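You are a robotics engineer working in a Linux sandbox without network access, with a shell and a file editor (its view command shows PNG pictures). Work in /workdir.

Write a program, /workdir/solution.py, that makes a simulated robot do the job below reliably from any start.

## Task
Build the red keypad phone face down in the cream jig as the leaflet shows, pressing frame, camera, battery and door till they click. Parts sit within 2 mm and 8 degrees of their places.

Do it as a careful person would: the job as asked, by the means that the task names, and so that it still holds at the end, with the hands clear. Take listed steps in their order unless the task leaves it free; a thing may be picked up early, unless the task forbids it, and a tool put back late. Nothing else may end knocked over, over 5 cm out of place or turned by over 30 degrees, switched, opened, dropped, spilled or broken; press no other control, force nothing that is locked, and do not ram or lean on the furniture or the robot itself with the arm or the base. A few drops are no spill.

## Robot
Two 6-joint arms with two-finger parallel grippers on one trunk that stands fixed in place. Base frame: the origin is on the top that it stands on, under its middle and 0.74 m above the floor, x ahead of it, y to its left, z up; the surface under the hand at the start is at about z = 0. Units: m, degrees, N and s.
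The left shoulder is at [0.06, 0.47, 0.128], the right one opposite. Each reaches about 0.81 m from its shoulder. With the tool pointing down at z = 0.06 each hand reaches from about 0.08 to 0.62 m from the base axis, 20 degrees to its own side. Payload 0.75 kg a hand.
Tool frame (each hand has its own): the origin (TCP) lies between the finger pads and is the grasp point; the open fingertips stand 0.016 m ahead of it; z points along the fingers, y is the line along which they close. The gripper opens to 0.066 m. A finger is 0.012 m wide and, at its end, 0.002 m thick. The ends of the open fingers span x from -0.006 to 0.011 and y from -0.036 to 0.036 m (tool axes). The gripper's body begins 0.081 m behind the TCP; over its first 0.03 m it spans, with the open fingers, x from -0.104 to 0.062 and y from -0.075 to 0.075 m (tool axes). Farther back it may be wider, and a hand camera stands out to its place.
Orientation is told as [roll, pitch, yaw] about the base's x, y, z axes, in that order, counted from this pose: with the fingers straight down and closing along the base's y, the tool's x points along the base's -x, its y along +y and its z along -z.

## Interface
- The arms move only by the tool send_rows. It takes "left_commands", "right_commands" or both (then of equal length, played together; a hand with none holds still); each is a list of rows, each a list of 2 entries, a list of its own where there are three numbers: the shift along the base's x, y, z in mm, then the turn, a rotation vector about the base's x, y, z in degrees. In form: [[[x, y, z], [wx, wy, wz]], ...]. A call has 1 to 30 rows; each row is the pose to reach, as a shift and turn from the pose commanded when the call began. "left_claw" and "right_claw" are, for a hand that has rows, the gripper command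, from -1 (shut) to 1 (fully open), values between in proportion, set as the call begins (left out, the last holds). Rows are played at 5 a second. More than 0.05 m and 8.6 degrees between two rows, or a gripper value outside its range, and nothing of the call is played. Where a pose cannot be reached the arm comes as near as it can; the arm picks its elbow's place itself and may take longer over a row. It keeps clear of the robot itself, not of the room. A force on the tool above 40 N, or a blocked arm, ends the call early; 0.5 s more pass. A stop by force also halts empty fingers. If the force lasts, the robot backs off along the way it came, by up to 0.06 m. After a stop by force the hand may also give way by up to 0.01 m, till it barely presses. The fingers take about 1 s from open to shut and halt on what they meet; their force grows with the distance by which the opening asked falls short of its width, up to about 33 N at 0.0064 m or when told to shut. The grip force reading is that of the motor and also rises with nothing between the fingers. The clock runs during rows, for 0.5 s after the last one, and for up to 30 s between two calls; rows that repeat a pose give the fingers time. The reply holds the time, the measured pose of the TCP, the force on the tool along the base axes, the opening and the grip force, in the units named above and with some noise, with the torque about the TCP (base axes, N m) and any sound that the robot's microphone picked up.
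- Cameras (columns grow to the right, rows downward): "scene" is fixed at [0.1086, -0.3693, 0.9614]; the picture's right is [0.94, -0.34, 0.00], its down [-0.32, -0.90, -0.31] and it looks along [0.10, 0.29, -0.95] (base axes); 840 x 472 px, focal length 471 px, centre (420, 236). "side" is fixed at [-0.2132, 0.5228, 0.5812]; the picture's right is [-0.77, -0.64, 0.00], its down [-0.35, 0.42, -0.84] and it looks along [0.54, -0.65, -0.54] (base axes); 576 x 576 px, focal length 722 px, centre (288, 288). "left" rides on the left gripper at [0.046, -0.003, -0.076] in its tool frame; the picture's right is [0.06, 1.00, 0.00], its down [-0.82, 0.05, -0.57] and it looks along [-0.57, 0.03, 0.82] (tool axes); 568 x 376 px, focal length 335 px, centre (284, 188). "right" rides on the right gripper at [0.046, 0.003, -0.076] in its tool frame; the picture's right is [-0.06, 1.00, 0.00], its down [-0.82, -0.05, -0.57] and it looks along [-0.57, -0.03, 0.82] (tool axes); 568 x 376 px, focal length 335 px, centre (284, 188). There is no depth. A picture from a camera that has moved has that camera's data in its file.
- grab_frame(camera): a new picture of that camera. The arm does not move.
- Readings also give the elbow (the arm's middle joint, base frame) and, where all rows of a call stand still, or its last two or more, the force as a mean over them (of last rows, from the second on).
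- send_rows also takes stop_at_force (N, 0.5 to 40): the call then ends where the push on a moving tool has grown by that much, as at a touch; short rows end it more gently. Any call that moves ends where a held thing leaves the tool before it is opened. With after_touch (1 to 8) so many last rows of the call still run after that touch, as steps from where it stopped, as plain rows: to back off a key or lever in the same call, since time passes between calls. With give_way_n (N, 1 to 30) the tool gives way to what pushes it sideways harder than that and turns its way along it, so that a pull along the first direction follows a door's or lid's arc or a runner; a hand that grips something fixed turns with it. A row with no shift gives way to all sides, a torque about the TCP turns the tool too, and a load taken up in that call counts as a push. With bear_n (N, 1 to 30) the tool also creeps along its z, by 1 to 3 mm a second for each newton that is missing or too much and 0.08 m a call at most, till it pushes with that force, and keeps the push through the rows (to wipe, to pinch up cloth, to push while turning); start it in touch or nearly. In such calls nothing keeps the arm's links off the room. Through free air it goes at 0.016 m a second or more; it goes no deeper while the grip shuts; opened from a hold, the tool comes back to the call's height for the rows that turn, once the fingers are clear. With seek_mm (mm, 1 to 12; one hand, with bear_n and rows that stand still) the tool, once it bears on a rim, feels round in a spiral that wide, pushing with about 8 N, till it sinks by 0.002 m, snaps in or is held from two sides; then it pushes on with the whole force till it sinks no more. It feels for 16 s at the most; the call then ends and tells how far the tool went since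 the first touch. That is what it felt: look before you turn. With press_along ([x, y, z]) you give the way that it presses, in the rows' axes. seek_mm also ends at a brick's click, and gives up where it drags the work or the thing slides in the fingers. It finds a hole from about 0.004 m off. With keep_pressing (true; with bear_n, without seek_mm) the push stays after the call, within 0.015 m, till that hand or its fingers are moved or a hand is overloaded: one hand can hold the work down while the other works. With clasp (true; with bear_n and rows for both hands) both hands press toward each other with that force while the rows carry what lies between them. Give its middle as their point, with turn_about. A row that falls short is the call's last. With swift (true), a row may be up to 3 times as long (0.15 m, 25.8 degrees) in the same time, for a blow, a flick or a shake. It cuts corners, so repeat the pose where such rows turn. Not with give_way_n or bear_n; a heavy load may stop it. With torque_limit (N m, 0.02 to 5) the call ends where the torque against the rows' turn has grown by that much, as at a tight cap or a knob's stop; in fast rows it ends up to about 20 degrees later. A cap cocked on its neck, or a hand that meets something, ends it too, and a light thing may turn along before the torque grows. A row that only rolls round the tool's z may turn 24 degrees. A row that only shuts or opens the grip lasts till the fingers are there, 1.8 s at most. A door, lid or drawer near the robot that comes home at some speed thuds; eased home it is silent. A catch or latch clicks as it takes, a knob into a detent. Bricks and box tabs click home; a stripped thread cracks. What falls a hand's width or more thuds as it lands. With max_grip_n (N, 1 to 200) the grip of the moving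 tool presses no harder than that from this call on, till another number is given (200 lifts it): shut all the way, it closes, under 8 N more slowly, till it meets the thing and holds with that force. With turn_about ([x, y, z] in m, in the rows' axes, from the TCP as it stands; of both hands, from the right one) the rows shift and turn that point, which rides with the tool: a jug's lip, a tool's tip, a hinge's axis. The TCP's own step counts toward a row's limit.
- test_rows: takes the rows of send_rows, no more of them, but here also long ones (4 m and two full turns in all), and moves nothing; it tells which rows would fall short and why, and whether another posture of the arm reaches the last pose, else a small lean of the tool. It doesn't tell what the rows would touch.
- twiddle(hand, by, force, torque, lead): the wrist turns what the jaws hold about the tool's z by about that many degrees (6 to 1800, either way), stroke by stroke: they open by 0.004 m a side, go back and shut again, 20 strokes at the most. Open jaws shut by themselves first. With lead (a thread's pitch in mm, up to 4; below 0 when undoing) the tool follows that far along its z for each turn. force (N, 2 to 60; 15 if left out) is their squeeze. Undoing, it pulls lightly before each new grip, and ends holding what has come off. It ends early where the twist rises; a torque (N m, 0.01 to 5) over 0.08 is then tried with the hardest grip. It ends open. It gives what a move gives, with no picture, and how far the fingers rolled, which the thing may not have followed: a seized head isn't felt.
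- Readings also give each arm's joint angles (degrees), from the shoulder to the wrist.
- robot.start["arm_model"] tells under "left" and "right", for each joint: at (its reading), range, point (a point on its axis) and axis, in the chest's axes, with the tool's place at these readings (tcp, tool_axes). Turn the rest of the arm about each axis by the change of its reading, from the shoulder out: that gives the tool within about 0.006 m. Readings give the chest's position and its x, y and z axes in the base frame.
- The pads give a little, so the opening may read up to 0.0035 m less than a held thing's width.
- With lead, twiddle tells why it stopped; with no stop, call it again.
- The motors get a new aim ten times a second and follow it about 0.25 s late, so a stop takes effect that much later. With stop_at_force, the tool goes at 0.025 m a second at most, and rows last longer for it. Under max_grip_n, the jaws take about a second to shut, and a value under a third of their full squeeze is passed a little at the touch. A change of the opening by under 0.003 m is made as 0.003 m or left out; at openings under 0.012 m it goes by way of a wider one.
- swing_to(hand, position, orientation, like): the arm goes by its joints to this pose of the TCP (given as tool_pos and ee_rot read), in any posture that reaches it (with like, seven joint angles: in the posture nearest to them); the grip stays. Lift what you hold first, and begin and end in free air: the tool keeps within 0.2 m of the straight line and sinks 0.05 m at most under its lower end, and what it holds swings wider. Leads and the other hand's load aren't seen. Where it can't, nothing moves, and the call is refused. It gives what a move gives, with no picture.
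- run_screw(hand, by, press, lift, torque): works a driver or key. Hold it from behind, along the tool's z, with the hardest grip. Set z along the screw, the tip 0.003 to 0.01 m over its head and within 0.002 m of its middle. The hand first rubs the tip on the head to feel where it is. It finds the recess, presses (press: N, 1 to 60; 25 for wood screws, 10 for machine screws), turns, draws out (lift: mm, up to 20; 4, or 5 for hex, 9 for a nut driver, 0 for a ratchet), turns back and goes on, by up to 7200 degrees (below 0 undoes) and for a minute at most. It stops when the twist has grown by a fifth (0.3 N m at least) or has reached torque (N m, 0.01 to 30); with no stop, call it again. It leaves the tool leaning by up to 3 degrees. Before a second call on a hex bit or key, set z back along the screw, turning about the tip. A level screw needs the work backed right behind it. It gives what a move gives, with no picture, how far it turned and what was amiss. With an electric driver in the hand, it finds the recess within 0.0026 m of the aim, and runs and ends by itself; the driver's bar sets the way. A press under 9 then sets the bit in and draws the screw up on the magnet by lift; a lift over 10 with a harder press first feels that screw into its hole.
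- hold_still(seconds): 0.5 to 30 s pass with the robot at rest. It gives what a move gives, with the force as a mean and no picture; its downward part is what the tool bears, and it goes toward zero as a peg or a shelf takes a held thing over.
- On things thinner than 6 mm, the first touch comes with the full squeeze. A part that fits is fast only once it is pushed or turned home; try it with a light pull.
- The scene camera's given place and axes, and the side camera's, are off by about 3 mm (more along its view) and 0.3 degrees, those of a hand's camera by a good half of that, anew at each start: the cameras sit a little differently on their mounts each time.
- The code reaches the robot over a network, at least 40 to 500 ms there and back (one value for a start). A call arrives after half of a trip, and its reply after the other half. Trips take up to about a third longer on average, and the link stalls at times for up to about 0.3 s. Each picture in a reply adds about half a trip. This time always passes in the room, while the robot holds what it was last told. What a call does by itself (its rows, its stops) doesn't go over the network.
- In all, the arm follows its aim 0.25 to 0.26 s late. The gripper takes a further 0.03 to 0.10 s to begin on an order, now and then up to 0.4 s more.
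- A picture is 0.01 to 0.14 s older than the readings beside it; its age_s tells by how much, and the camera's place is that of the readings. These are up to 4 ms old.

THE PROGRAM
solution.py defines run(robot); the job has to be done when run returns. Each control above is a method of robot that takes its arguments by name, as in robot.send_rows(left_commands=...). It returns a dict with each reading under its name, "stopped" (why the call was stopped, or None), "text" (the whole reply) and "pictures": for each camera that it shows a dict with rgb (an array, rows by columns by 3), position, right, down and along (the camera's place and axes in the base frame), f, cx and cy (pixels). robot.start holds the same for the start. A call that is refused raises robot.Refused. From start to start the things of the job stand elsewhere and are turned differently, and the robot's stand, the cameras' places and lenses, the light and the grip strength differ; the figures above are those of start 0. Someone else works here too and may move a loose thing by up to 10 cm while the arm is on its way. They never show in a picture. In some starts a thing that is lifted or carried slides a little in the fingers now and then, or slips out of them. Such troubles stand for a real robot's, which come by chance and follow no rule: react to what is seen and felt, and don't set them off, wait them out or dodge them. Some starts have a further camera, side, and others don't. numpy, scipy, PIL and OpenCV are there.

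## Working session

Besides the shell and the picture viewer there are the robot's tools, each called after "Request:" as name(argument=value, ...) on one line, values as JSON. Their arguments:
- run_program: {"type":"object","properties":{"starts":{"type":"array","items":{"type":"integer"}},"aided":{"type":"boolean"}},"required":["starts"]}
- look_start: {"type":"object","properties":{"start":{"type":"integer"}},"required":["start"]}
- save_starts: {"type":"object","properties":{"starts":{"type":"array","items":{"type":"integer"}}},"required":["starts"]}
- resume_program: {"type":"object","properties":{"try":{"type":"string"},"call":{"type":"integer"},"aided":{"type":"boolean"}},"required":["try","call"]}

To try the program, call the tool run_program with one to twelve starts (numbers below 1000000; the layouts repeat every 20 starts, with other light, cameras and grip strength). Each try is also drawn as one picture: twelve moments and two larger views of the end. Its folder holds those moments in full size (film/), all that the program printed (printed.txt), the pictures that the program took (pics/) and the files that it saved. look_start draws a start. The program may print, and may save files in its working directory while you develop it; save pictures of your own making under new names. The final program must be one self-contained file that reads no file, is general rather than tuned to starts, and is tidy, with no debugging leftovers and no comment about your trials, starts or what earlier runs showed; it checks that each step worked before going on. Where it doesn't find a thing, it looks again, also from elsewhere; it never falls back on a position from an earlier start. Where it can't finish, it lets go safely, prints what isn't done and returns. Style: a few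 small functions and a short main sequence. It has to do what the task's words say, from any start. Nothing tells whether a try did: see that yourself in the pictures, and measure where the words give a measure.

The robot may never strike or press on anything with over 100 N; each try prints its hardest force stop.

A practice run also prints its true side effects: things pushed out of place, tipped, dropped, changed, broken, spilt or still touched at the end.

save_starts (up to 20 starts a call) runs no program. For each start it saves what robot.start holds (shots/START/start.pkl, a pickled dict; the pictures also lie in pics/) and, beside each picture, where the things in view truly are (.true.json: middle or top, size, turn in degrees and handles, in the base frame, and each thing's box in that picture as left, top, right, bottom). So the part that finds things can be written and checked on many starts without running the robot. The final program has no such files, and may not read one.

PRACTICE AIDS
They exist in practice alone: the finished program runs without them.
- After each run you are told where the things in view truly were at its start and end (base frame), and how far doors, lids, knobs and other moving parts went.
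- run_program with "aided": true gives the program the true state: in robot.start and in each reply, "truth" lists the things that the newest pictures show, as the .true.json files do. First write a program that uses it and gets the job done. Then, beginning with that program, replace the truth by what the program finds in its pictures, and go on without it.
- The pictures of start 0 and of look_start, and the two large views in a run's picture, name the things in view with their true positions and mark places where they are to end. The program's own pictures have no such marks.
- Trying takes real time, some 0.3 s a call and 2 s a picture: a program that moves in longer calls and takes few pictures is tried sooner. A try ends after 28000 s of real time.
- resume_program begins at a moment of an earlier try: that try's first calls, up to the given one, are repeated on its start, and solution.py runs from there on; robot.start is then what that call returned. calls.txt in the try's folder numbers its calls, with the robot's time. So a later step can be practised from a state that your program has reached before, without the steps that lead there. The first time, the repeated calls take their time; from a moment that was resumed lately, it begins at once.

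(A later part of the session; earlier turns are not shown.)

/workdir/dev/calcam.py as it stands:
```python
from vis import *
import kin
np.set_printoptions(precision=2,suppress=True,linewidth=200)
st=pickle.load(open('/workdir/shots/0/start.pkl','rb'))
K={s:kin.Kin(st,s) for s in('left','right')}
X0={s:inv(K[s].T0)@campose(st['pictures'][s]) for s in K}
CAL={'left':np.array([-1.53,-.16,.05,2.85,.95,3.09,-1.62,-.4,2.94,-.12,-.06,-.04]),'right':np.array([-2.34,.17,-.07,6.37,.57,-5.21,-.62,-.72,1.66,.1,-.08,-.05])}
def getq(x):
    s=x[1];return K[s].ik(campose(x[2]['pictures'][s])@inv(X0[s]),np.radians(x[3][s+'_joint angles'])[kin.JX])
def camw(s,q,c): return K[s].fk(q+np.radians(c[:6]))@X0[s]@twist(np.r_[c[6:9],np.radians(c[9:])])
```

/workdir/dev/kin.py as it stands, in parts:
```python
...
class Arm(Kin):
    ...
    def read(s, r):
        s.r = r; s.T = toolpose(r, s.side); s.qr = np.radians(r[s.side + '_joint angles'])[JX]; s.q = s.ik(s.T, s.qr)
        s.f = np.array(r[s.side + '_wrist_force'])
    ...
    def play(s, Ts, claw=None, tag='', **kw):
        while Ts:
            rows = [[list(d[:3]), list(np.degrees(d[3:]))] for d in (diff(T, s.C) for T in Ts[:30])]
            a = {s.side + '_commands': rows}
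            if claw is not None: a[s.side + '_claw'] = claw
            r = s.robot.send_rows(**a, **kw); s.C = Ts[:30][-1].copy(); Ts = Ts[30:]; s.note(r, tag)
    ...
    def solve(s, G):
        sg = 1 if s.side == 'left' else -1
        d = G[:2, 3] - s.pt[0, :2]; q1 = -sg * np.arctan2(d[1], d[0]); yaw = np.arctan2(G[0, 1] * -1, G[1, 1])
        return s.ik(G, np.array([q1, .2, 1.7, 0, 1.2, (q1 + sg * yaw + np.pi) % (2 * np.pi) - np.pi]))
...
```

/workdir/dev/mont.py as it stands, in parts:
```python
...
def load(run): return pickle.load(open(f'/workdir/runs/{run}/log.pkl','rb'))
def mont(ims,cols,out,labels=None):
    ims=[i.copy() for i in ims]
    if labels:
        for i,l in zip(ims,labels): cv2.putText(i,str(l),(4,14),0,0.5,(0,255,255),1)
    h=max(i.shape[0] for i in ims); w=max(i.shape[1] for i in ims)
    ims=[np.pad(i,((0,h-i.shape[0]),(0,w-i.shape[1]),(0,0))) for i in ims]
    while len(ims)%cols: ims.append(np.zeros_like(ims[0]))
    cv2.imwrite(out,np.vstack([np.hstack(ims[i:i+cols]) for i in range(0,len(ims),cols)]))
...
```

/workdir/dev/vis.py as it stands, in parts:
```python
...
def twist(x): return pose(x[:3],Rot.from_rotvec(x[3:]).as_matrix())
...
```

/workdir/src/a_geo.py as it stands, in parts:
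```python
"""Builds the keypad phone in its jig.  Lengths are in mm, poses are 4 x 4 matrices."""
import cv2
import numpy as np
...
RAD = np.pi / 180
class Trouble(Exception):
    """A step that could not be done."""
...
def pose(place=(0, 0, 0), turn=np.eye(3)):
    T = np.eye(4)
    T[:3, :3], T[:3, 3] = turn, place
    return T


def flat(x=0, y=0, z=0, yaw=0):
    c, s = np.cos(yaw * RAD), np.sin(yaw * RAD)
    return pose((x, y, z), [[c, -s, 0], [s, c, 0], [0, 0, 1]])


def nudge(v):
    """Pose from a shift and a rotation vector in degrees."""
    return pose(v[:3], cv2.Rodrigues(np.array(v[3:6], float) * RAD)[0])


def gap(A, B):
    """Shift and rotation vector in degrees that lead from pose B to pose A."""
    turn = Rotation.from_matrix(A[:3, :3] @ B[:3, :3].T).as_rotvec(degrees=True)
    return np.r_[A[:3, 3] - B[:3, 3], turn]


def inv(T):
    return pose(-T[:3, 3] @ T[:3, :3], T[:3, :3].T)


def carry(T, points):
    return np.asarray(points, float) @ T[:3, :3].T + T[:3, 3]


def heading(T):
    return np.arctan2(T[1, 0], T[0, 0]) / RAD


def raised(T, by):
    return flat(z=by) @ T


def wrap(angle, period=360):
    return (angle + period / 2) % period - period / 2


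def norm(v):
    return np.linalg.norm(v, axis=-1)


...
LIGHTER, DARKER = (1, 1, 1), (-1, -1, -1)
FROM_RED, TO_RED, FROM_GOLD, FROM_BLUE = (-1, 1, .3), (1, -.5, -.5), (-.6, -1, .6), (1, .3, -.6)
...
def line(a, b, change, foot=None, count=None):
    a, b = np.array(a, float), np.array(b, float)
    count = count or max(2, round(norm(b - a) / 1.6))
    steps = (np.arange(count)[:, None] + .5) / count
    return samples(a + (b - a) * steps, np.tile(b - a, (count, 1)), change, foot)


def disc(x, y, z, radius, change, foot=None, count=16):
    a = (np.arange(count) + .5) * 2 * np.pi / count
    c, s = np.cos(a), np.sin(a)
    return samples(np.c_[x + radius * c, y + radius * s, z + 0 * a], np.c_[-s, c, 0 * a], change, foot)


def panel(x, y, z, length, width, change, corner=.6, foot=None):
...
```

View /workdir/dev/a.png

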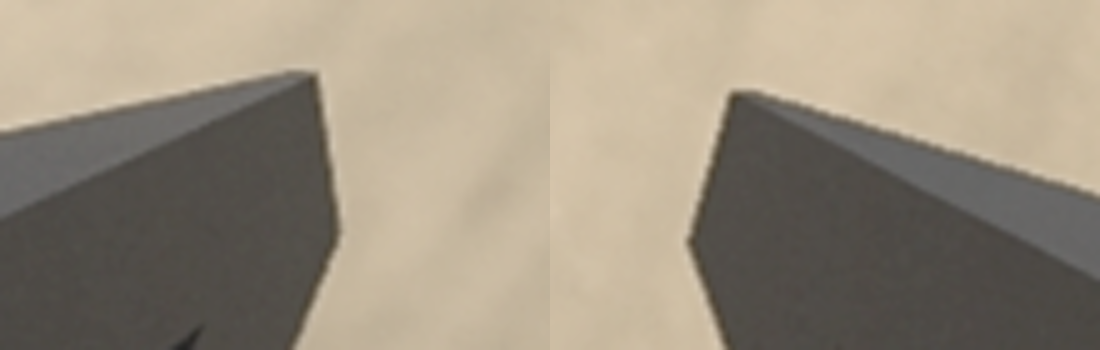

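```bash
cd /workdir/src; cat > b_vision.py <<'E'


# ---------------------------------------------------------------- seeing

def camera_pose(picture):
    axes = np.transpose([picture["right"], picture["down"], picture["along"]])
    return pose(1000 * np.array(picture["position"]), Rotation.from_matrix(axes).as_matrix())


class View:
    """A picture, the pose of its camera, and the pixels in which nothing is in the way."""

    def __init__(self, picture):
        self.image = cv2.GaussianBlur(np.asarray(picture["rgb"], "f4") / 255, (0, 0), .5)
        self.focal, self.centre = picture["f"], np.array([picture["cx"], picture["cy"]]) - .5
        self.pose = camera_pose(picture)
        self.clear = np.zeros(self.image.shape[:2], "f4")
        self.clear[3:-3, 3:-3] = 1

    def pixels(self, seen):
        """Pixels of points that are given in the camera's axes."""
        return seen[..., :2] / np.maximum(seen[..., 2:], 1) * self.focal + self.centre

    def without(self, *bodies):
        """This view, blind to what lies behind convex bodies given by their corners."""
        view = copy.copy(self)
        view.clear = self.clear.copy()
        for corners in bodies:
            outline = cv2.convexHull(np.int32(np.round(self.pixels(carry(inv(self.pose), corners)))))
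            cv2.fillConvexPoly(view.clear, outline, 0)
            cv2.polylines(view.clear, [outline], True, 0, 5)
        return view


def lookup(image, pixels, how=cv2.INTER_CUBIC):
    return cv2.remap(image, np.float32(pixels), None, how)


def facing(edges, eye):
    """The edge points as they show from a place: a side that faces it shows its foot."""
    near = (eye[0] - edges[:, 0]) * edges[:, 5] > (eye[1] - edges[:, 1]) * edges[:, 4]
    return np.c_[edges[:, :2], np.where(near, edges[:, 3], edges[:, 2])]


def trace(view, edges, T, reach):
    """Looks across each edge of a thing at T, in the camera's axes, for its colour change.

    Gives the offsets in pixels, their slopes with the thing's pose, and which are shown and found."""
    points = facing(edges, inv(T)[:3, 3])
    seen = carry(T, points)
    at = view.pixels(seen)
    along = view.pixels(carry(T, points + .1 * edges[:, 4:7])) - at
    along /= norm(along)[:, None] + 1e-9
    across = along[:, ::-1] * (-1, 1)
    steps = np.arange(-reach - 1, reach + 1.01, .25)
    strip = at[:, None] + across[:, None] * steps[:, None]
    colours = sum(lookup(view.image, strip + k * along[:, None]) for k in (-.8, 0, .8)) / 3
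    level = np.einsum("nsc,nc->ns", colours, edges[:, 7:])
    rise = level[:, 4:] - level[:, :-4]
    a, b, c, steps = rise[:, :-2], rise[:, 1:-1], rise[:, 2:], steps[3:-3]
    merit = b * (b >= a) * (b > c) * np.exp(-(steps / reach) ** 2)
    best = np.arange(len(edges)), merit.argmax(1)
    offset = steps[best[1]] + np.clip((a - c)[best] / (2 * (a - 2 * b + c)[best] - 1e-9), -.5, .5) / 4
    shown = (lookup(view.clear, at[None], cv2.INTER_LINEAR)[0] > .99) & (seen[:, 2] > 20)
    slope = np.c_[across * view.focal, -np.sum(across * (at - view.centre), 1)] / seen[:, 2:] @ T[:3, :3]
    return offset, np.c_[slope, np.cross(points, slope) * RAD], shown, shown & (merit[best] > .015)


def local_gap(A, B):
    return gap(inv(B) @ A, np.eye(4))


class Sighting:
    """The pose of a thing in one view, fitted to its edges from a guess with a known spread."""

    def __init__(self, view, edges, guess, spread, reaches=(4, 3, 2, 1.5, 1.5)):
        start = T = inv(view.pose) @ guess
        prior = np.diag(1. / np.square(spread))
        for reach in reaches:
            offset, slope, shown, found = trace(view, edges, T, reach)
            step = np.zeros(6)
            for _ in range(5):
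                weight = found / (1 + ((offset - slope @ step) / max(.5, .3 * reach)) ** 2) ** 2 * 4
                firm, pull = slope.T * weight @ slope, slope.T * weight @ offset
                step = np.linalg.solve(firm + prior, pull - prior @ local_gap(T, start))
            T = T @ nudge(step)
        self.seen, self.pose = T, view.pose @ T
        self.shown = shown.mean()
        self.score = np.sum(found & (abs(offset - slope @ step) < .7)) / max(shown.sum(), 16)
        ray = inv(T)[:3, 3] / np.ptp(edges[:, :2], axis=0).max()
        doubt = np.diag([.1, .1, .1, .06, .06, .04]) ** 2
        doubt[:3, :3] += np.outer(ray, ray) * .2 ** 2
        soften = np.linalg.inv(np.eye(6) + firm @ doubt)
        self.firm, self.pull = soften @ firm, soften @ (pull - firm @ step)


def adjust(sightings, predict, spread):
    """The unknowns, each about 0 within its spread, with which predict() best gives the sightings."""
    def misses(x):
        return np.array([local_gap(T, s.seen) for T, s in zip(predict(x), sightings)])

    x, prior = np.zeros(len(spread)), np.diag(1. / np.square(spread))
    for _ in range(4):
        miss = misses(x)
        slopes = np.stack([(misses(x + d) - miss) / .01 for d in .01 * np.eye(len(x))], -1)
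        firm = prior + sum(J.T @ s.firm @ J for J, s in zip(slopes, sightings))
        pull = sum(J.T @ (s.pull - s.firm @ m) for J, m, s in zip(slopes, miss, sightings))
        x = x + np.linalg.solve(firm, pull - prior @ x)
    return x


def search(view, edges, near, radius, sweep=360):
    """Slides and turns a thing's edges over the level of the pose near; gives the best score and pose."""
    size, level = norm(edges[:, :2]).max(), np.median(edges[:, 2])
    eye = (inv(near) @ view.pose)[:3, 3]
    cell = max(norm(eye) / view.focal, size / 45, radius / 250)
    count, rim = int(radius / cell), int(1.3 * size / cell) + 4
    axis = cell * np.arange(-count - rim, count + rim + 1)
    ground = np.stack([*np.meshgrid(axis, axis), np.full((len(axis),) * 2, level)], -1)
    at = view.pixels(carry(inv(view.pose) @ near, ground))
    blur = .5 * cell * view.focal / norm(eye)
    plan, clear = lookup(cv2.GaussianBlur(view.image, (0, 0), blur), at), lookup(view.clear, at, cv2.INTER_LINEAR)

    @functools.cache
    def response(change, way):
        shade = plan @ np.float32(change)
        gx, gy = cv2.Sobel(shade, -1, 1, 0, scale=1 / 8), cv2.Sobel(shade, -1, 0, 1, scale=1 / 8)
        steep = np.hypot(gx, gy) + 1e-6
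        agree = (gx * float(np.cos(way * np.pi / 8)) + gy * float(np.sin(way * np.pi / 8))) / steep
        return cv2.GaussianBlur(agree * agree * agree * steep / (steep + .015) * clear, (0, 0), .6)

    edges, side, best = edges[::len(edges) // 250 + 1], 2 * count + 1, (-1, near)
    turns = int(sweep * RAD * size / cell / 1.5) + 1
    for yaw in sweep * ((np.arange(turns) + .5) / turns - .5):
        points = carry(flat(yaw=yaw), facing(edges, carry(flat(yaw=-yaw), eye)))
        points += (eye - points) * (level - points[:, 2:]) / (eye[2] - points[:, 2:])
        ways = np.round((np.arctan2(-edges[:, 4], edges[:, 5]) + yaw * RAD) * 8 / np.pi) % 16
        total = np.zeros((side, side), "f4")
        for (u, v), way, change in zip(np.int32(np.round(points[:, :2] / cell)) + rim, ways, edges[:, 7:]):
            total += response(tuple(change), way)[v:v + side, u:u + side]
        _, top, _, (u, v) = cv2.minMaxLoc(total)
        if top / len(edges) > best[0]:
            best = top / len(edges), near @ flat(cell * (u - count), cell * (v - count), 0, yaw)
    return best
E
sed -i 's/^import cv2$/import copy\nimport functools\n\nimport cv2/' a_geo.py
cd ../dev; cat > lib.py <<'E'
import glob,sys,types
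def build(pattern='[a-z]_*.py'):
    return ''.join(open(f).read() for f in sorted(glob.glob('/workdir/src/'+pattern)))
def module():
    m=types.ModuleType('S');sys.modules['S']=m;open('/tmp/S.py','w').write(build());exec(compile(build(),'/tmp/S.py','exec'),m.__dict__);return m
E
cat > n7.py <<'E'
import lib;S=lib.module()
from gba import *
cal,par,W,CW=pickle.load(open('gba.pkl','rb'))
L=load('009_start0')
X=X0['left']@twist(np.r_[cal['left'][6:9],np.radians(cal['left'][9:])])
P=dict(ax=8.1,ay=.1,az=16,bx=-1.6,by=.1,bz=16,cx=-19.5,cy=4.2,th=1.3,dx=10,dy=22,ez=16)
def model(p,w):
    out=[]
    A,B,C=np.array([p['ax'],p['ay'],p['az']]),np.array([p['bx'],p['by'],p['bz']]),np.array([p['cx'],p['cy'],-43])
    A2,D=np.array([p['ax'],p['th'],p['az']]),np.array([p['dx'],p['dy'],-20])
    for sg in(1,-1):
        for a,b,n,(s0,s1) in((A,B,10,(.1,.9)),(B,C,20,(.03,.8)),(D,A2,14,(.15,.97))):
            a,b=a+(b-a)*s0,a+(b-a)*s1
            a,b=(a+[0,w/2,0])*[1,sg,1],(b+[0,w/2,0])*[1,sg,1]
            out.append(S.line(*((a,b) if sg<0 else (b,a)),S.LIGHTER,count=n))
    return np.vstack(out)
obs=[(S.View(x[2]['pictures']['left']),x[3]['left_gripper_width']*1000) for x in L[33:39]]
m=np.zeros(6);free=['ax','ay','bx','by','cx','cy','th','dx','dy']
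for reach in (8,8,6,4,3,2,1.5,1.5,1.5):
    JJ=[];dd=[];T=inv(X)@S.nudge(m)
    for v,w in obs:
        M=model(P,w);d,J,sh,ok=S.trace(v,M,T,reach)
        D=np.array([(model({**P,k:P[k]+1e-3},w)-M)[:,:3]/1e-3 for k in free])
        JJ.append(np.c_[J,np.einsum('knj,nj->nk',D,J[:,:3])][ok]);dd.append(d[ok])
    J=np.vstack(JJ);d=np.concatenate(dd);x=np.zeros(J.shape[1]);sig=np.r_[.15,.5,1,.1,.05,.2,[3]*len(free)]
    for _ in range(5):
        w=1/(1+((d-J@x)/max(.4,.3*reach))**2)*9
        H=J.T*w@J+np.diag(1/sig**2);x=np.linalg.solve(H,J.T*w@d-np.r_[m,np.zeros(len(free))]/sig**2)
    m+=x[:6]
    for k,v in zip(free,x[6:]):P[k]+=v
    print(reach,len(d),np.median(abs(d-J@x)).round(2),m)
print({k:round(float(v),2) for k,v in P.items()},np.sqrt(np.diag(np.linalg.inv(H))))
for e,(v,w) in zip(dd,obs):print(w,e.mean().round(2),e.std().round(2))
E
python n7.py
```

```text
8 370 0.5 [ 0.    0.01  0.41  0.23  0.   -0.07]
8 457 0.34 [-0.    0.02 -0.1   0.22  0.   -0.15]
6 449 0.21 [ 0.    0.02 -0.38  0.2  -0.   -0.14]
4 437 0.16 [-0.    0.04 -0.35  0.23 -0.   -0.05]
3 445 0.14 [ 0.    0.04 -0.33  0.22 -0.   -0.07]
2 439 0.15 [-0.    0.04 -0.32  0.21 -0.   -0.08]
1.5 439 0.14 [ 0.    0.04 -0.33  0.2  -0.   -0.08]
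1.5 437 0.14 [ 0.    0.03 -0.32  0.2  -0.   -0.08]
1.5 438 0.14 [-0.    0.03 -0.33  0.21 -0.   -0.08]
{'ax': 7.69, 'ay': -0.75, 'az': 16.0, 'bx': -1.45, 'by': -0.87, 'bz': 16.0, 'cx': -23.17, 'cy': 5.48, 'th': 1.71, 'dx': 15.08, 'dy': 17.62, 'ez': 16.0} [0.15 0.01 0.08 0.03 0.05 0.02 0.18 0.03 0.17 0.03 0.21 0.05 0.28 0.18 0.28]
65.9 -0.06 0.15
49.9 0.03 0.17
33.099999999999994 -0.07 0.17
23.0 0.06 0.16
12.9 0.15 0.27
8.200000000000001 -0.03 0.28
```

```bash
cd /workdir/dev; sed -i 's/if sg<0 else (b,a)/if sg>0 else (b,a)/' n7.py; cat >> n7.py <<'E'
ims=[]
for k in (0,4):
    v,w=obs[k];a=gam(im(L[33+k]),.6)
    for u in v.pixels(S.carry(inv(X)@S.nudge(m),model(P,w)[:,:3])): cv2.circle(a,tuple(np.int32(np.round(u)).tolist()),1,(0,255,0),-1)
    ims.append(a)
mont(ims,2,'a.png')
E
python n7.py
```

```text
8 466 0.17 [ 0.    0.05 -0.34  0.21 -0.   -0.06]
8 528 0.15 [ 0.    0.05 -0.32  0.21 -0.   -0.07]
6 528 0.15 [-0.    0.04 -0.32  0.2  -0.   -0.08]
4 528 0.14 [-0.    0.04 -0.33  0.19 -0.   -0.09]
3 528 0.15 [ 0.    0.04 -0.33  0.19 -0.   -0.09]
2 528 0.14 [ 0.    0.04 -0.34  0.19 -0.   -0.09]
1.5 528 0.14 [ 0.    0.04 -0.34  0.19 -0.   -0.09]
1.5 528 0.14 [ 0.    0.04 -0.34  0.19 -0.   -0.09]
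1.5 528 0.14 [-0.    0.04 -0.34  0.19 -0.   -0.09]
{'ax': 8.28, 'ay': -0.09, 'az': 16.0, 'bx': -1.42, 'by': -0.15, 'bz': 16.0, 'cx': -22.93, 'cy': 5.86, 'th': 2.02, 'dx': 15.52, 'dy': 17.69, 'ez': 16.0} [0.15 0.01 0.07 0.02 0.05 0.02 0.17 0.03 0.16 0.02 0.2  0.04 0.24 0.17 0.26]
65.9 0.05 0.12
49.9 -0.03 0.12
33.099999999999994 0.1 0.16
23.0 -0.05 0.12
12.9 -0.22 0.24
8.200000000000001 0.07 0.25
```

View /workdir/dev/a.png

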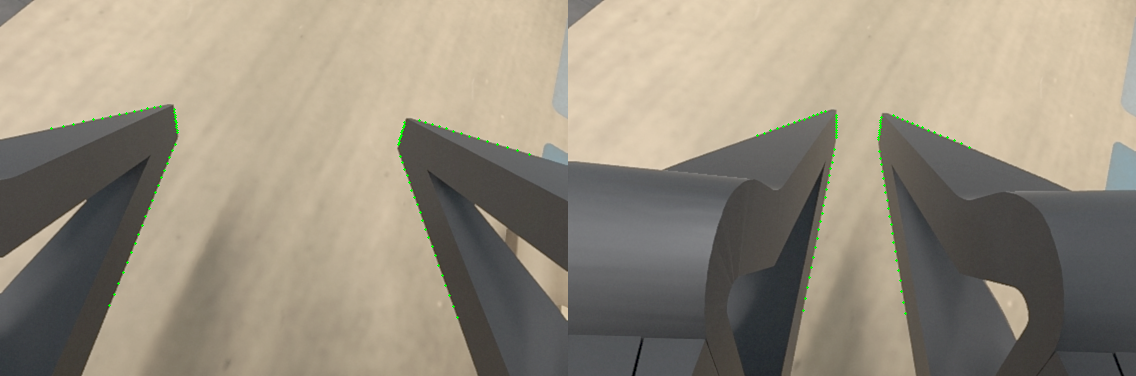

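```bash
cd /workdir/src; cat >> a_geo.py <<'E'


def moved(edges, T):
    points = carry(T, edges[:, :3])
    return np.c_[points, edges[:, 3] + points[:, 2] - edges[:, 2], edges[:, 4:7] @ T[:3, :3].T, edges[:, 7:]]
E
cat > c_parts.py <<'E'


# ---------------------------------------------------------------- the kit
# A thing's origin is the middle of its underside (the jig's: of its top); x points to the phone's top end.

class Thing:
    def __init__(self, name, size, edges, period=360):
        self.name, self.size, self.edges, self.period = name, np.array(size, float), np.vstack(edges), period
        self.pose = None        # where it was last seen
        self.built = None       # its pose on the jig, once it is in

    def corners(self, T):
        return carry(T, np.array(list(itertools.product((-.5, .5), (-.5, .5), (0, 1)))) * self.size)

    def goes(self, base, seat, tips, grip=9, click=False):
        """Its seat on another thing; how high the fingertips hold it, and how hard."""
        self.base, self.seat, self.tips, self.grip, self.click = base, flat(*seat), tips, grip, click
        return self


def board_outline(z=1):
    corners = [(-44, -21.4), (47.5, -21.4), (47.5, -16), (53, -16), (53, 16), (47.5, 16), (47.5, 21.4),
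               (-44, 21.4), (-44, 16), (-53, 16), (-53, -16), (-44, -16)]
    return [line((*a, z), (*b, z), (1, -1, 0), 0) for a, b in zip(corners, corners[1:] + corners[:1])]


def kit():
    """The jig, and the parts in the leaflet's order."""
    three, gold_edge = (-1, 0, 1), (-1, -.8, -.2)
    jig = Thing("jig", (146, 70, 4), [
        panel(0, 0, 0, 146, 70, (-1, -.6, -.3), 5.2),
        *(disc(67.5 * i, 29 * j, 1, 2.85, (1, 0, -1), count=12) for i in (-1, 1) for j in (-1, 1))], 180)
    housing = Thing("front housing", (112, 48, 5), [
        panel(0, 0, 3, 112, 48, FROM_RED, 5.5, 0), panel(21.9, 0, 1.2, 37.9, 30.9, TO_RED),
        *(panel(7.7 * i - 37.6, 11.35 * j, 1.2, 6.3, 10, TO_RED, 1.5) for i in range(5) for j in three)])
    display = Thing("display", (41, 34, 2.7), [
        panel(0, 0, 2.7, 41, 34, DARKER, 1.5, 0), line((-19, -9.1, 2.7), (-9, -9.1, 2.7), (0, .5, 1)),
        line((-7.9, -8, 2.7), (-7.9, 8, 2.7), (0, .5, 1)), line((-9, 9.1, 2.7), (-19, 9.1, 2.7), (0, .5, 1))])
    keymat = Thing("keymat", (40, 36.2, 2.7), [
        panel(0, 0, 2.7, 40, 36.2, DARKER, 2), disc(14.6, 0, 3.1, 5, (1, 1, .5)),
        *(disc(7.7 * i - 15.6, 11.35 * j, 3.1, 1.3, LIGHTER, count=6) for i in range(4) for j in three)])
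    microphone = Thing("microphone", (8, 8, 3), [
        panel(0, 0, 3, 8, 8, FROM_BLUE, 1.2, 0), disc(0, 0, 3, 2.2, (-1, -.2, 1), count=12)], 90)
    earpiece = Thing("earpiece", (7, 12, 3), [
        panel(0, 0, 3, 7, 12, (1, .7, .3), 1.2, 0), panel(0, 0, 3, 4.4, 8.3, gold_edge)], 180)
    board = Thing("circuit board", (106, 42.8, 2.4), [
        *board_outline(), panel(22, 0, 2.3, 28, 38, DARKER), panel(-19, 0, 1.9, 14, 16, (0, 1, 0), foot=1),
        panel(-49.5, 0, 2.4, 5.9, 7.9, DARKER)])
    frame = Thing("middle frame", (112, 48, 7), [
        panel(0, 0, 5, 112, 48, LIGHTER, 5.5, 0), panel(0, 0, 6.4, 30.4, 20.2, DARKER, 2),
        *(panel(3 * i - 5, 2.53 * j, 5.2, 3.3, 1.5, gold_edge, .3) for i in (-1, 1) for j in three),
        *(disc(27.1, 10 + 3.6 * j, 8.6, 1, gold_edge, count=4) for j in three)])
    camera = Thing("camera", (9, 9, 5), [
        panel(0, 0, 3.9, 9, 9, (1, .5, -.3), .8, 0), disc(0, 0, 6, 1.7, (0, 0, -1), count=12)], 90)
    motor = Thing("vibration motor", (10, 10, 3), [
        disc(0, 0, 3, 4.9, (-.5, -.8, -1), count=20), disc(0, 0, 3, 3.35, (-.2, 0, 1))], 0)
    speaker = Thing("loudspeaker", (17.8, 17.8, 4.5), [
        disc(0, 0, 4.2, 8.9, (1, .7, .3), 0, 28), disc(0, 0, 4.6, 6, DARKER, count=24)], 0)
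    sim = Thing("SIM card", (25, 15, .8), [
        panel(0, 0, .8, 25, 15, FROM_GOLD, 2.9, 0), panel(-8.56, 0, .8, 5, 13, FROM_BLUE)])
    battery = Thing("battery", (53, 34, 4.6), [
        panel(-2.3, 0, 4.6, 48.4, 34, DARKER), line((26.5, -16, 4.6), (26.5, 3, 4.6), (1, .6, 0), 0),
        *(panel(25.1, 9.5 + 3.5 * j, 4.6, 3.25, 2.35, gold_edge, .4) for j in three)])
    door = Thing("battery door", (112, 48, 7.5), [
        panel(0, 0, 5.8, 112, 48, FROM_RED, 5.5, 0), disc(42.4, 0, 7.6, 4.9, (0, -1, -1)),
        disc(42.4, 0, 7.6, 3.7, LIGHTER), *(panel(3 * i - 48.4, -9, 7.7, 1.3, 12, TO_RED, .3) for i in range(5))])
    return jig, [
        housing.goes(jig, (0, 0, 0), 1, 14),
        display.goes(housing, (21.9, 0, 1.2), 1.3),
        keymat.goes(housing, (-22.2, 0, 1.2), 1.3, 6),
        microphone.goes(housing, (-49, 0, 1.2), 1.3),
        earpiece.goes(housing, (49.2, 0, 1.2), 1.3),
        board.goes(housing, (0, 0, 4.5), -.8),
        frame.goes(housing, (0, 0, 3), 2, 16, click=True),
        camera.goes(frame, (42.3, 0, 5), 2, click=True),
        motor.goes(frame, (-41.5, 12.1, 5), 1.3),
        speaker.goes(frame, (-41.5, -9.1, 5), 2),
        sim.goes(frame, (0, 0, 5), -.5, 5),
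        battery.goes(frame, (0, 0, 6.4), 2.5, 14, click=True),
        door.goes(frame, (0, 0, 5), 2.5, 14, click=True)]
E
cat > d_arm.py <<'E'


# ---------------------------------------------------------------- an arm
# The hand's origin lies between the ends of the fingers.  With the fingers straight down its z is up,
# they close along its y, and its camera rides on the -x side.

HAND = pose((3.4, 0, 16), np.diag([-1., 1, -1]))
JOINTS = [0, 1, 3, 4, 5, 6]
OPEN, CRUISE = 66, 50
BLADE = np.array([(-4.85, -.1, 0), (4.85, -.1, 0), (30, 6.9, 69), (-4.85, 2, 0), (-14.5, 22.9, 48)])
KNUCKLE = np.array([(-16, 9, 46), (-16, 60, 46), (33, 6, 66), (33, 60, 66)])
BULK = np.array([(x, y, z) for x, w, z in ((0, 38, 0), (-62, 75, 97), (107, 75, 97)) for y in (-w, w)])


def finger(points, opening, side):
    return (points + (0, opening / 2, 0)) * (1, side, 1)


def finger_edges(opening):
    rows = []
    for side in (1, -1):
        toe, heel, root, corner, ridge = finger(BLADE, opening, side)
        for a, b, count in ((toe, heel, 10), (heel, .7 * root + .3 * heel, 20), (.6 * ridge + .4 * corner, corner, 14)):
            rows.append(line(*(a, b)[::side], LIGHTER, count=count)[1:-1])
    return np.vstack(rows)


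def intrusion(T):
    """How far a hand at T reaches toward the pole in the robot's middle and the leaflet at the back."""
    points = carry(T, np.vstack([BULK, (BULK[2:] + BULK[[3, 5, 2, 4]]) / 2]))
    return max(0, np.max(70 - norm(points[:, :2]))) * 3 + max(0, np.max(points[:, 0] - 440 - .45 * points[:, 2]))


class Arm:
    """Joint angles are as the motors read them; error holds what they and the camera's mount are off by."""

    def __init__(self, robot, side):
        self.robot, self.side, self.sign = robot, side, 1 if side == "left" else -1
        model, chest = robot.start["arm_model"][side], np.array(robot.start["chest position"])
        self.q = self.home = np.array(model["at"])[JOINTS]
        self.limits = np.array(model["range"])[JOINTS].T
        self.points = 1000 * (np.array(model["point"])[JOINTS] + chest)
        self.axes = np.array(model["axis"])[JOINTS]
        self.axes /= norm(self.axes)[:, None]
        turn = Rotation.from_matrix(np.transpose(model["tool_axes"])).as_matrix()
        self.end = pose(1000 * (model["tcp"] + chest), turn) @ HAND
        self.mount = inv(self.end) @ camera_pose(robot.start["pictures"][side])
        self.error = np.zeros(12)
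        # How far the command lies from a joint that turns down (row 0) or up (row 1), for its load.
        self.play = np.array([[-.27, -1.55, -.95, -.08, -.15, -.25], [.27, -.42, -.2, .15, .15, .25]])
        self.read(robot.start)
        self.command = self.q + self.play.mean(0) * self.load(self.q)

    def chain(self, q):
        """The hand's pose at these joint angles, and its shift and turn for a degree of each."""
        T, points, axes = np.eye(4), [], []
        for point, axis, angle in zip(self.points, self.axes, q - self.home):
            points.append(carry(T, point))
            axes.append(T[:3, :3] @ axis)
            turn = cv2.Rodrigues(axis * angle * RAD)[0]
            T = T @ pose(point - turn @ point, turn)
        T = T @ self.end
        return T, np.c_[np.cross(axes, T[:3, 3] - points) * RAD, axes].T

    def invert(self, T, q):
        for _ in range(30):
            now, J = self.chain(q)
            miss = gap(T, now)
            if abs(miss).max() < .002:
                break
            step = np.linalg.solve(J.T @ J + .003 * np.eye(6), J.T @ miss)
            q = np.clip(q + step * min(1, 20 / abs(step).max()), *self.limits)
        return q

    def hand_at(self, q):
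        return self.chain(q + self.error[:6])[0]

    @property
    def hand(self):
        return self.hand_at(self.q)

    def bearing(self, place):
        return np.arctan2(*(place[:2] - self.points[0, :2])[::-1]) / RAD

    def joints(self, T):
        """The joint angles for a pose of the hand, or None where it is out of easy reach."""
        bearing = self.bearing(T[:3, 3])
        q = self.invert(T, np.array([-self.sign * bearing, 10, 90, 0, 80, self.sign * wrap(heading(T) - bearing)]))
        fits = norm(gap(T, self.chain(q)[0])) < .1 and 25 < q[2] < 160 and 15 < q[4] < 121 and abs(q[5]) < 165
        return q - self.error[:6] if fits else None

    def load(self, q):
        upper = self.points[2] - self.points[1]
        elbow = 306 * np.sin(np.arctan2(norm(upper[:2]), upper[2]) + (q[1] - self.home[1]) * RAD)
        reach = norm(self.hand_at(q)[:2, 3] - self.points[0, :2])
        return np.array([1, max(reach, 200) / 400, np.clip((reach - elbow) / 300, .6, 1.1), 1, 1, 1])

    def read(self, reply):
        self.reply, key = reply, self.side + "_"
        turn = Rotation.from_euler("xyz", reply[key + "ee_rot"], degrees=True).as_matrix() @ HAND[:3, :3]
        T = pose(1000 * np.array(reply[key + "tool_pos"]), turn) @ HAND
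        self.q = self.invert(T, np.array(reply[key + "joint angles"])[JOINTS])
        self.opening = 1000 * reply[key + "gripper_width"]

    def send(self, path, opening=None, **options):
        """Plays hand poses, as the motors would read them.  Gives the reason if the robot stopped early."""
        if opening is not None:
            options[self.side + "_claw"] = float(np.clip(2 * opening / OPEN - 1, -1, 1))
        for first in range(0, len(path), 30):
            part, start = path[first:first + 30], self.chain(self.command)[0] @ inv(HAND)
            rows = [gap(T @ inv(HAND), start).reshape(2, 3).tolist() for T in part]
            self.read(self.robot.send_rows(**{self.side + "_commands": rows}, **options))
            if self.reply["stopped"]:
                self.command = self.q
                return self.reply["stopped"]
            self.command = self.invert(part[-1], self.q)

    def leg(self, start, end, pace):
        """Poses between two sets of joint angles, eased at both ends and never sagging below the line."""
        low, high = self.chain(start)[0][2, 3], self.chain(end)[0][2, 3]
        for count in itertools.count(1):
            shares = np.cumsum(np.minimum(np.minimum(np.arange(count) + 1, count - np.arange(count)), 2.5))
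            path = [self.chain(start)[0]]
            for share in shares / shares[-1]:
                T = self.chain(start + share * (end - start))[0]
                path.append(raised(T, max(0, low + share * (high - low) - T[2, 3])))
            steps = np.array([gap(a, b) for a, b in zip(path, path[1:])])
            if norm(steps[:, :3]).max() < pace and norm(steps[:, 3:]).max() < 8:
                return path[1:]

    def drive(self, *waypoints, pace=40, rest=0, opening=None):
        """Goes through sets of joint angles, leading each joint by what friction and weight hold it back."""
        path, q, command = [], self.q, self.command
        for goal in waypoints:
            lead = np.where(goal > q, self.play[1], self.play[0]) * self.load(goal)
            aim = np.where(abs(goal - q) > .012, goal + lead, command)
            path += self.leg(command, aim, pace)
            q, command = goal, aim
        return self.send(path + path[-1:] * rest, opening)

    def travel(self, goal, opening=None):
        """Up, over and down to a pose of the hand."""
        ends = [self.hand, goal]
        if norm(gap(*ends)[:2]) > 15 or norm(gap(*ends)[3:]) > 10:
            ends = [raised(T, CRUISE - T[2, 3]) for T in ends if T[2, 3] < CRUISE - 3] + [goal]
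        else:
            ends = [goal]
        if self.joints(goal) is None:
            raise Trouble("a place is out of the %s arm's reach" % self.side)
        return self.drive(*(q for q in map(self.joints, ends) if q is not None), rest=1, opening=opening)

    def approach(self, goal, height, within=.3, tries=6):
        """Creeps to a height over a pose of the hand, learning each joint's play.  The wrist is set for
        the pose itself and then left alone, since it sticks and slips.  Gives the miss that remains."""
        aim, place = self.invert(goal, self.q + self.error[:6]) - self.error[:6], raised(goal, height)[:3, 3]
        for _ in range(tries):
            q, before = aim.copy(), self.q
            near = abs(aim - before)[3:] < (.4, .6, .3)
            if near.all() and np.all(abs(place - self.hand[:3, 3]) < np.multiply(within, (1, 1, 1.3))):
                break
            q[3:] = np.where(near, before[3:], aim[3:])
            for _ in range(3):
                T, J = self.chain(q + self.error[:6])
                q[:3] += np.linalg.solve(J[:3, :3], place - T[:3, 3])
            if self.drive(q, pace=5):
                break
            self.learn(before, q)
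        return self.hand[:3, 3] - place

    def learn(self, before, goal):
        lead = (self.command - self.q) / self.load(self.q)
        for joint in np.flatnonzero(abs(goal - before) > .012):
            up = int(goal[joint] > before[joint])
            if joint < 3 or abs(self.q - before)[joint] < .1:
                self.play[up, joint] = lead[joint]

    def fingers(self, opening, **options):
        return self.send([self.chain(self.command)[0]], opening, **options)

    def camera(self, q, error):
        return self.chain(q + error[:6])[0] @ self.mount @ nudge(error[6:])

    def look(self, fingers=False):
        view = View(self.robot.grab_frame(camera=self.side)["pictures"][self.side])
        self.q = self.invert(view.pose @ inv(self.mount), self.q)
        view.pose = self.camera(self.q, self.error)
        hidden = [carry(self.hand, finger(body, self.opening, side)) for body in (BLADE, KNUCKLE) for side in (1, -1)]
        return view if fingers else view.without(*hidden)

    def vantage(self, place, distance, yaw=0, pitch=0, roll=0):
        """The hand's pose from which its camera looks at a place; yaw counts from the arm's bearing."""
        turn = Rotation.from_euler("xyz", (roll, pitch, self.bearing(place) + yaw), degrees=True).as_matrix()
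        return pose(place, turn) @ pose(-carry(self.mount, (0, 0, distance)))

    def park(self):
        """Draws back beside its own shoulder, and there sets the robot's command to the one kept here."""
        self.travel(flat(250, 390 * self.sign, 190, -20 * self.sign), OPEN)
        T = self.chain(self.command)[0]
        with contextlib.suppress(self.robot.Refused):
            self.read(self.robot.swing_to(
                hand=self.side, position=((T @ inv(HAND))[:3, 3] / 1000).tolist(),
                orientation=Rotation.from_matrix(T[:3, :3]).as_euler("xyz", degrees=True).tolist()))
E
sed -i 's/^import copy$/import contextlib\nimport copy/; s/^import functools$/import functools\nimport itertools/' a_geo.py
cd ../dev; cat > s1.py <<'E'
import lib;S=lib.module()
import pickle,json,glob,time,numpy as np
def truths(s):
    TR={}
    for f in glob.glob(f'/workdir/shots/{s}/pics/*.true.json'):
        for t in json.load(open(f))['things']: TR[t['name']]=t
    return TR
NM={'display':'display module','keymat':'rubber keymat','circuit board':'keypad circuit board','camera':'camera module','SIM card':'sim card','battery':'keypad battery'}
if __name__=='__main__':
  jig,parts=S.kit()
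  for s in range(20):
    st=pickle.load(open(f'/workdir/shots/{s}/start.pkl','rb'));TR=truths(s);v=S.View(st['pictures']['scene']);out=[];t0=time.time()
    for p in [jig]+[parts[i] for i in (0,5,6,12,11,1,2)]:
        sc,T=S.search(v,p.edges,S.flat(290,-40,0 if p.name in('middle frame','battery door') else 14),340,p.period)
        t=TR.get(NM.get(p.name,p.name))
        if t: out.append('%s %.2f d%.0f a%.0f'%(p.name[-5:],sc,S.norm(T[:2,3]-np.array(t['centre'][:2])*1000),S.wrap(S.heading(T)-t['yaw'])))
        else: out.append('%s %.2f (%.0f %.0f %.0f)'%(p.name[-5:],sc,*T[:2,3],S.heading(T)))
        if sc>.2: v=v.without(p.corners(T))
    print(s,'|'.join(out),'%.1fs'%(time.time()-t0))
E
python s1.py
```

```text
0 jig 0.76 (260 10 -89)|using 0.49 d2 a0|board 0.61 d3 a1|frame 0.54 d3 a1| door 0.55 d1 a-0|ttery 0.65 d2 a2|splay 0.78 d3 a-3|eymat 0.50 d3 a4 3.2s
1 jig 0.73 (252 3 89)|using 0.48 d9 a-1|board 0.45 d10 a-1|frame 0.63 d10 a-0| door 0.53 d9 a0|ttery 0.63 d12 a1|splay 0.83 d10 a1|eymat 0.55 d9 a1 3.3s
2 jig 0.72 (257 5 -89)|using 0.47 d7 a0|board 0.36 d7 a-1|frame 0.60 d6 a-1| door 0.52 d6 a0|ttery 0.65 d6 a-0|splay 0.76 d8 a2|eymat 0.51 d8 a2 2.7s
3 jig 0.75 (260 -87 89)|using 0.50 d3 a1|board 0.67 d2 a-1|frame 0.66 d4 a-1| door 0.54 d2 a-3|ttery 0.64 d1 a2|splay 0.86 d2 a-2|eymat 0.56 d4 a-2 4.4s
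4 jig 0.74 (257 -95 -89)|using 0.52 d3 a1|board 0.63 d3 a-1|frame 0.61 d4 a-1| door 0.53 d4 a-2|ttery 0.71 d4 a0|splay 0.78 d4 a0|eymat 0.68 d3 a0 7.8s
5 jig 0.74 (260 4 -89)|using 0.54 d6 a0|board 0.64 d5 a-2|frame 0.59 d4 a-1| door 0.41 d5 a2|ttery 0.65 d6 a-3|splay 0.81 d6 a1|eymat 0.55 d5 a1 4.2s
6 jig 0.74 (211 -42 89)|using 0.49 d3 a0|board 0.64 d3 a-0|frame 0.64 d2 a1| door 0.36 d1 a3|ttery 0.70 d3 a0|splay 0.77 d3 a2|eymat 0.61 d2 a2 6.3s
7 jig 0.72 (255 14 89)|using 0.47 d6 a-2|board 0.55 d5 a-1|frame 0.55 d6 a0| door 0.24 d6 a-2|ttery 0.63 d5 a-3|splay 0.78 d5 a0|eymat 0.57 d5 a0 3.7s
8 jig 0.76 (257 -91 89)|using 0.52 d0 a1|board 0.38 d1 a1|frame 0.61 d2 a-1| door 0.51 d1 a-0|ttery 0.64 d1 a2|splay 0.78 d1 a-2|eymat 0.54 d0 a-2 4.3s
9 jig 0.72 (267 10 89)|using 0.49 d10 a1|board 0.53 d9 a1|frame 0.56 d10 a0| door 0.54 d8 a1|ttery 0.59 d7 a-2|splay 0.73 d10 a-3|eymat 0.50 d9 a-3 2.6s
10 jig 0.76 (258 15 -89)|using 0.53 d5 a0|board 0.25 d81 a-178|frame 0.61 d5 a-1| door 0.56 d5 a-1|ttery 0.38 d206 a177|splay 0.43 d242 a-26|eymat 0.28 d441 a163 6.1s
11 jig 0.76 (258 -38 -89)|using 0.57 d3 a1|board 0.34 d219 a3|frame 0.62 d2 a-1| door 0.54 d2 a1|ttery 0.67 d2 a3|splay 0.87 d2 a1|eymat 0.64 d2 a1 6.4s
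12 jig 0.75 (211 -96 89)|using 0.52 d6 a1|board 0.51 d6 a0|frame 0.64 d7 a0| door 0.54 d8 a-1|ttery 0.71 d7 a1|splay 0.84 d6 a1|eymat 0.63 d6 a1 6.3s
13 jig 0.75 (262 5 -89)|using 0.53 d4 a0|board 0.64 d4 a1|frame 0.60 d5 a-1| door 0.50 d5 a1|ttery 0.66 d6 a1|splay 0.82 d4 a2|eymat 0.59 d5 a2 4.4s
14 jig 0.71 (262 -3 89)|using 0.57 d14 a-1|board 0.28 d443 a-164|frame 0.40 d189 a-1| door 0.57 d19 a-0|ttery 0.61 d25 a177|splay 0.82 d16 a0|eymat 0.31 d16 a0 7.3s
15 jig 0.74 (258 8 89)|using 0.53 d3 a-1|board 0.64 d1 a0|frame 0.66 d2 a-0| door 0.51 d2 a-0|ttery 0.63 d4 a3|splay 0.84 d3 a-3|eymat 0.55 d1 a-3 3.8s
16 jig 0.74 (258 -42 89)|using 0.47 d1 a-0|board 0.30 d2 a-2|frame 0.55 d2 a-1| door 0.55 d3 a-1|ttery 0.40 d426 a-157|splay 0.57 d75 a-179|eymat 0.29 d218 a-2 5.4s
17 jig 0.74 (264 13 -89)|using 0.53 d6 a1|board 0.62 d6 a-1|frame 0.60 d5 a0| door 0.53 d6 a-1|ttery 0.63 d6 a-1|splay 0.76 d6 a-2|eymat 0.52 d5 a-2 3.6s
18 jig 0.76 (257 -93 89)|using 0.50 d1 a-2|board 0.32 d401 a5|frame 0.60 d4 a1| door 0.56 d5 a-2|ttery 0.66 d4 a1|splay 0.80 d4 a0|eymat 0.54 d2 a0 2.8s
19 jig 0.74 (260 12 -89)|using 0.50 d5 a1|board 0.51 d3 a-3|frame 0.62 d3 a1| door 0.54 d2 a-1|ttery 0.71 d3 a-2|splay 0.80 d3 a-0|eymat 0.59 d4 a-0 4.6s
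```

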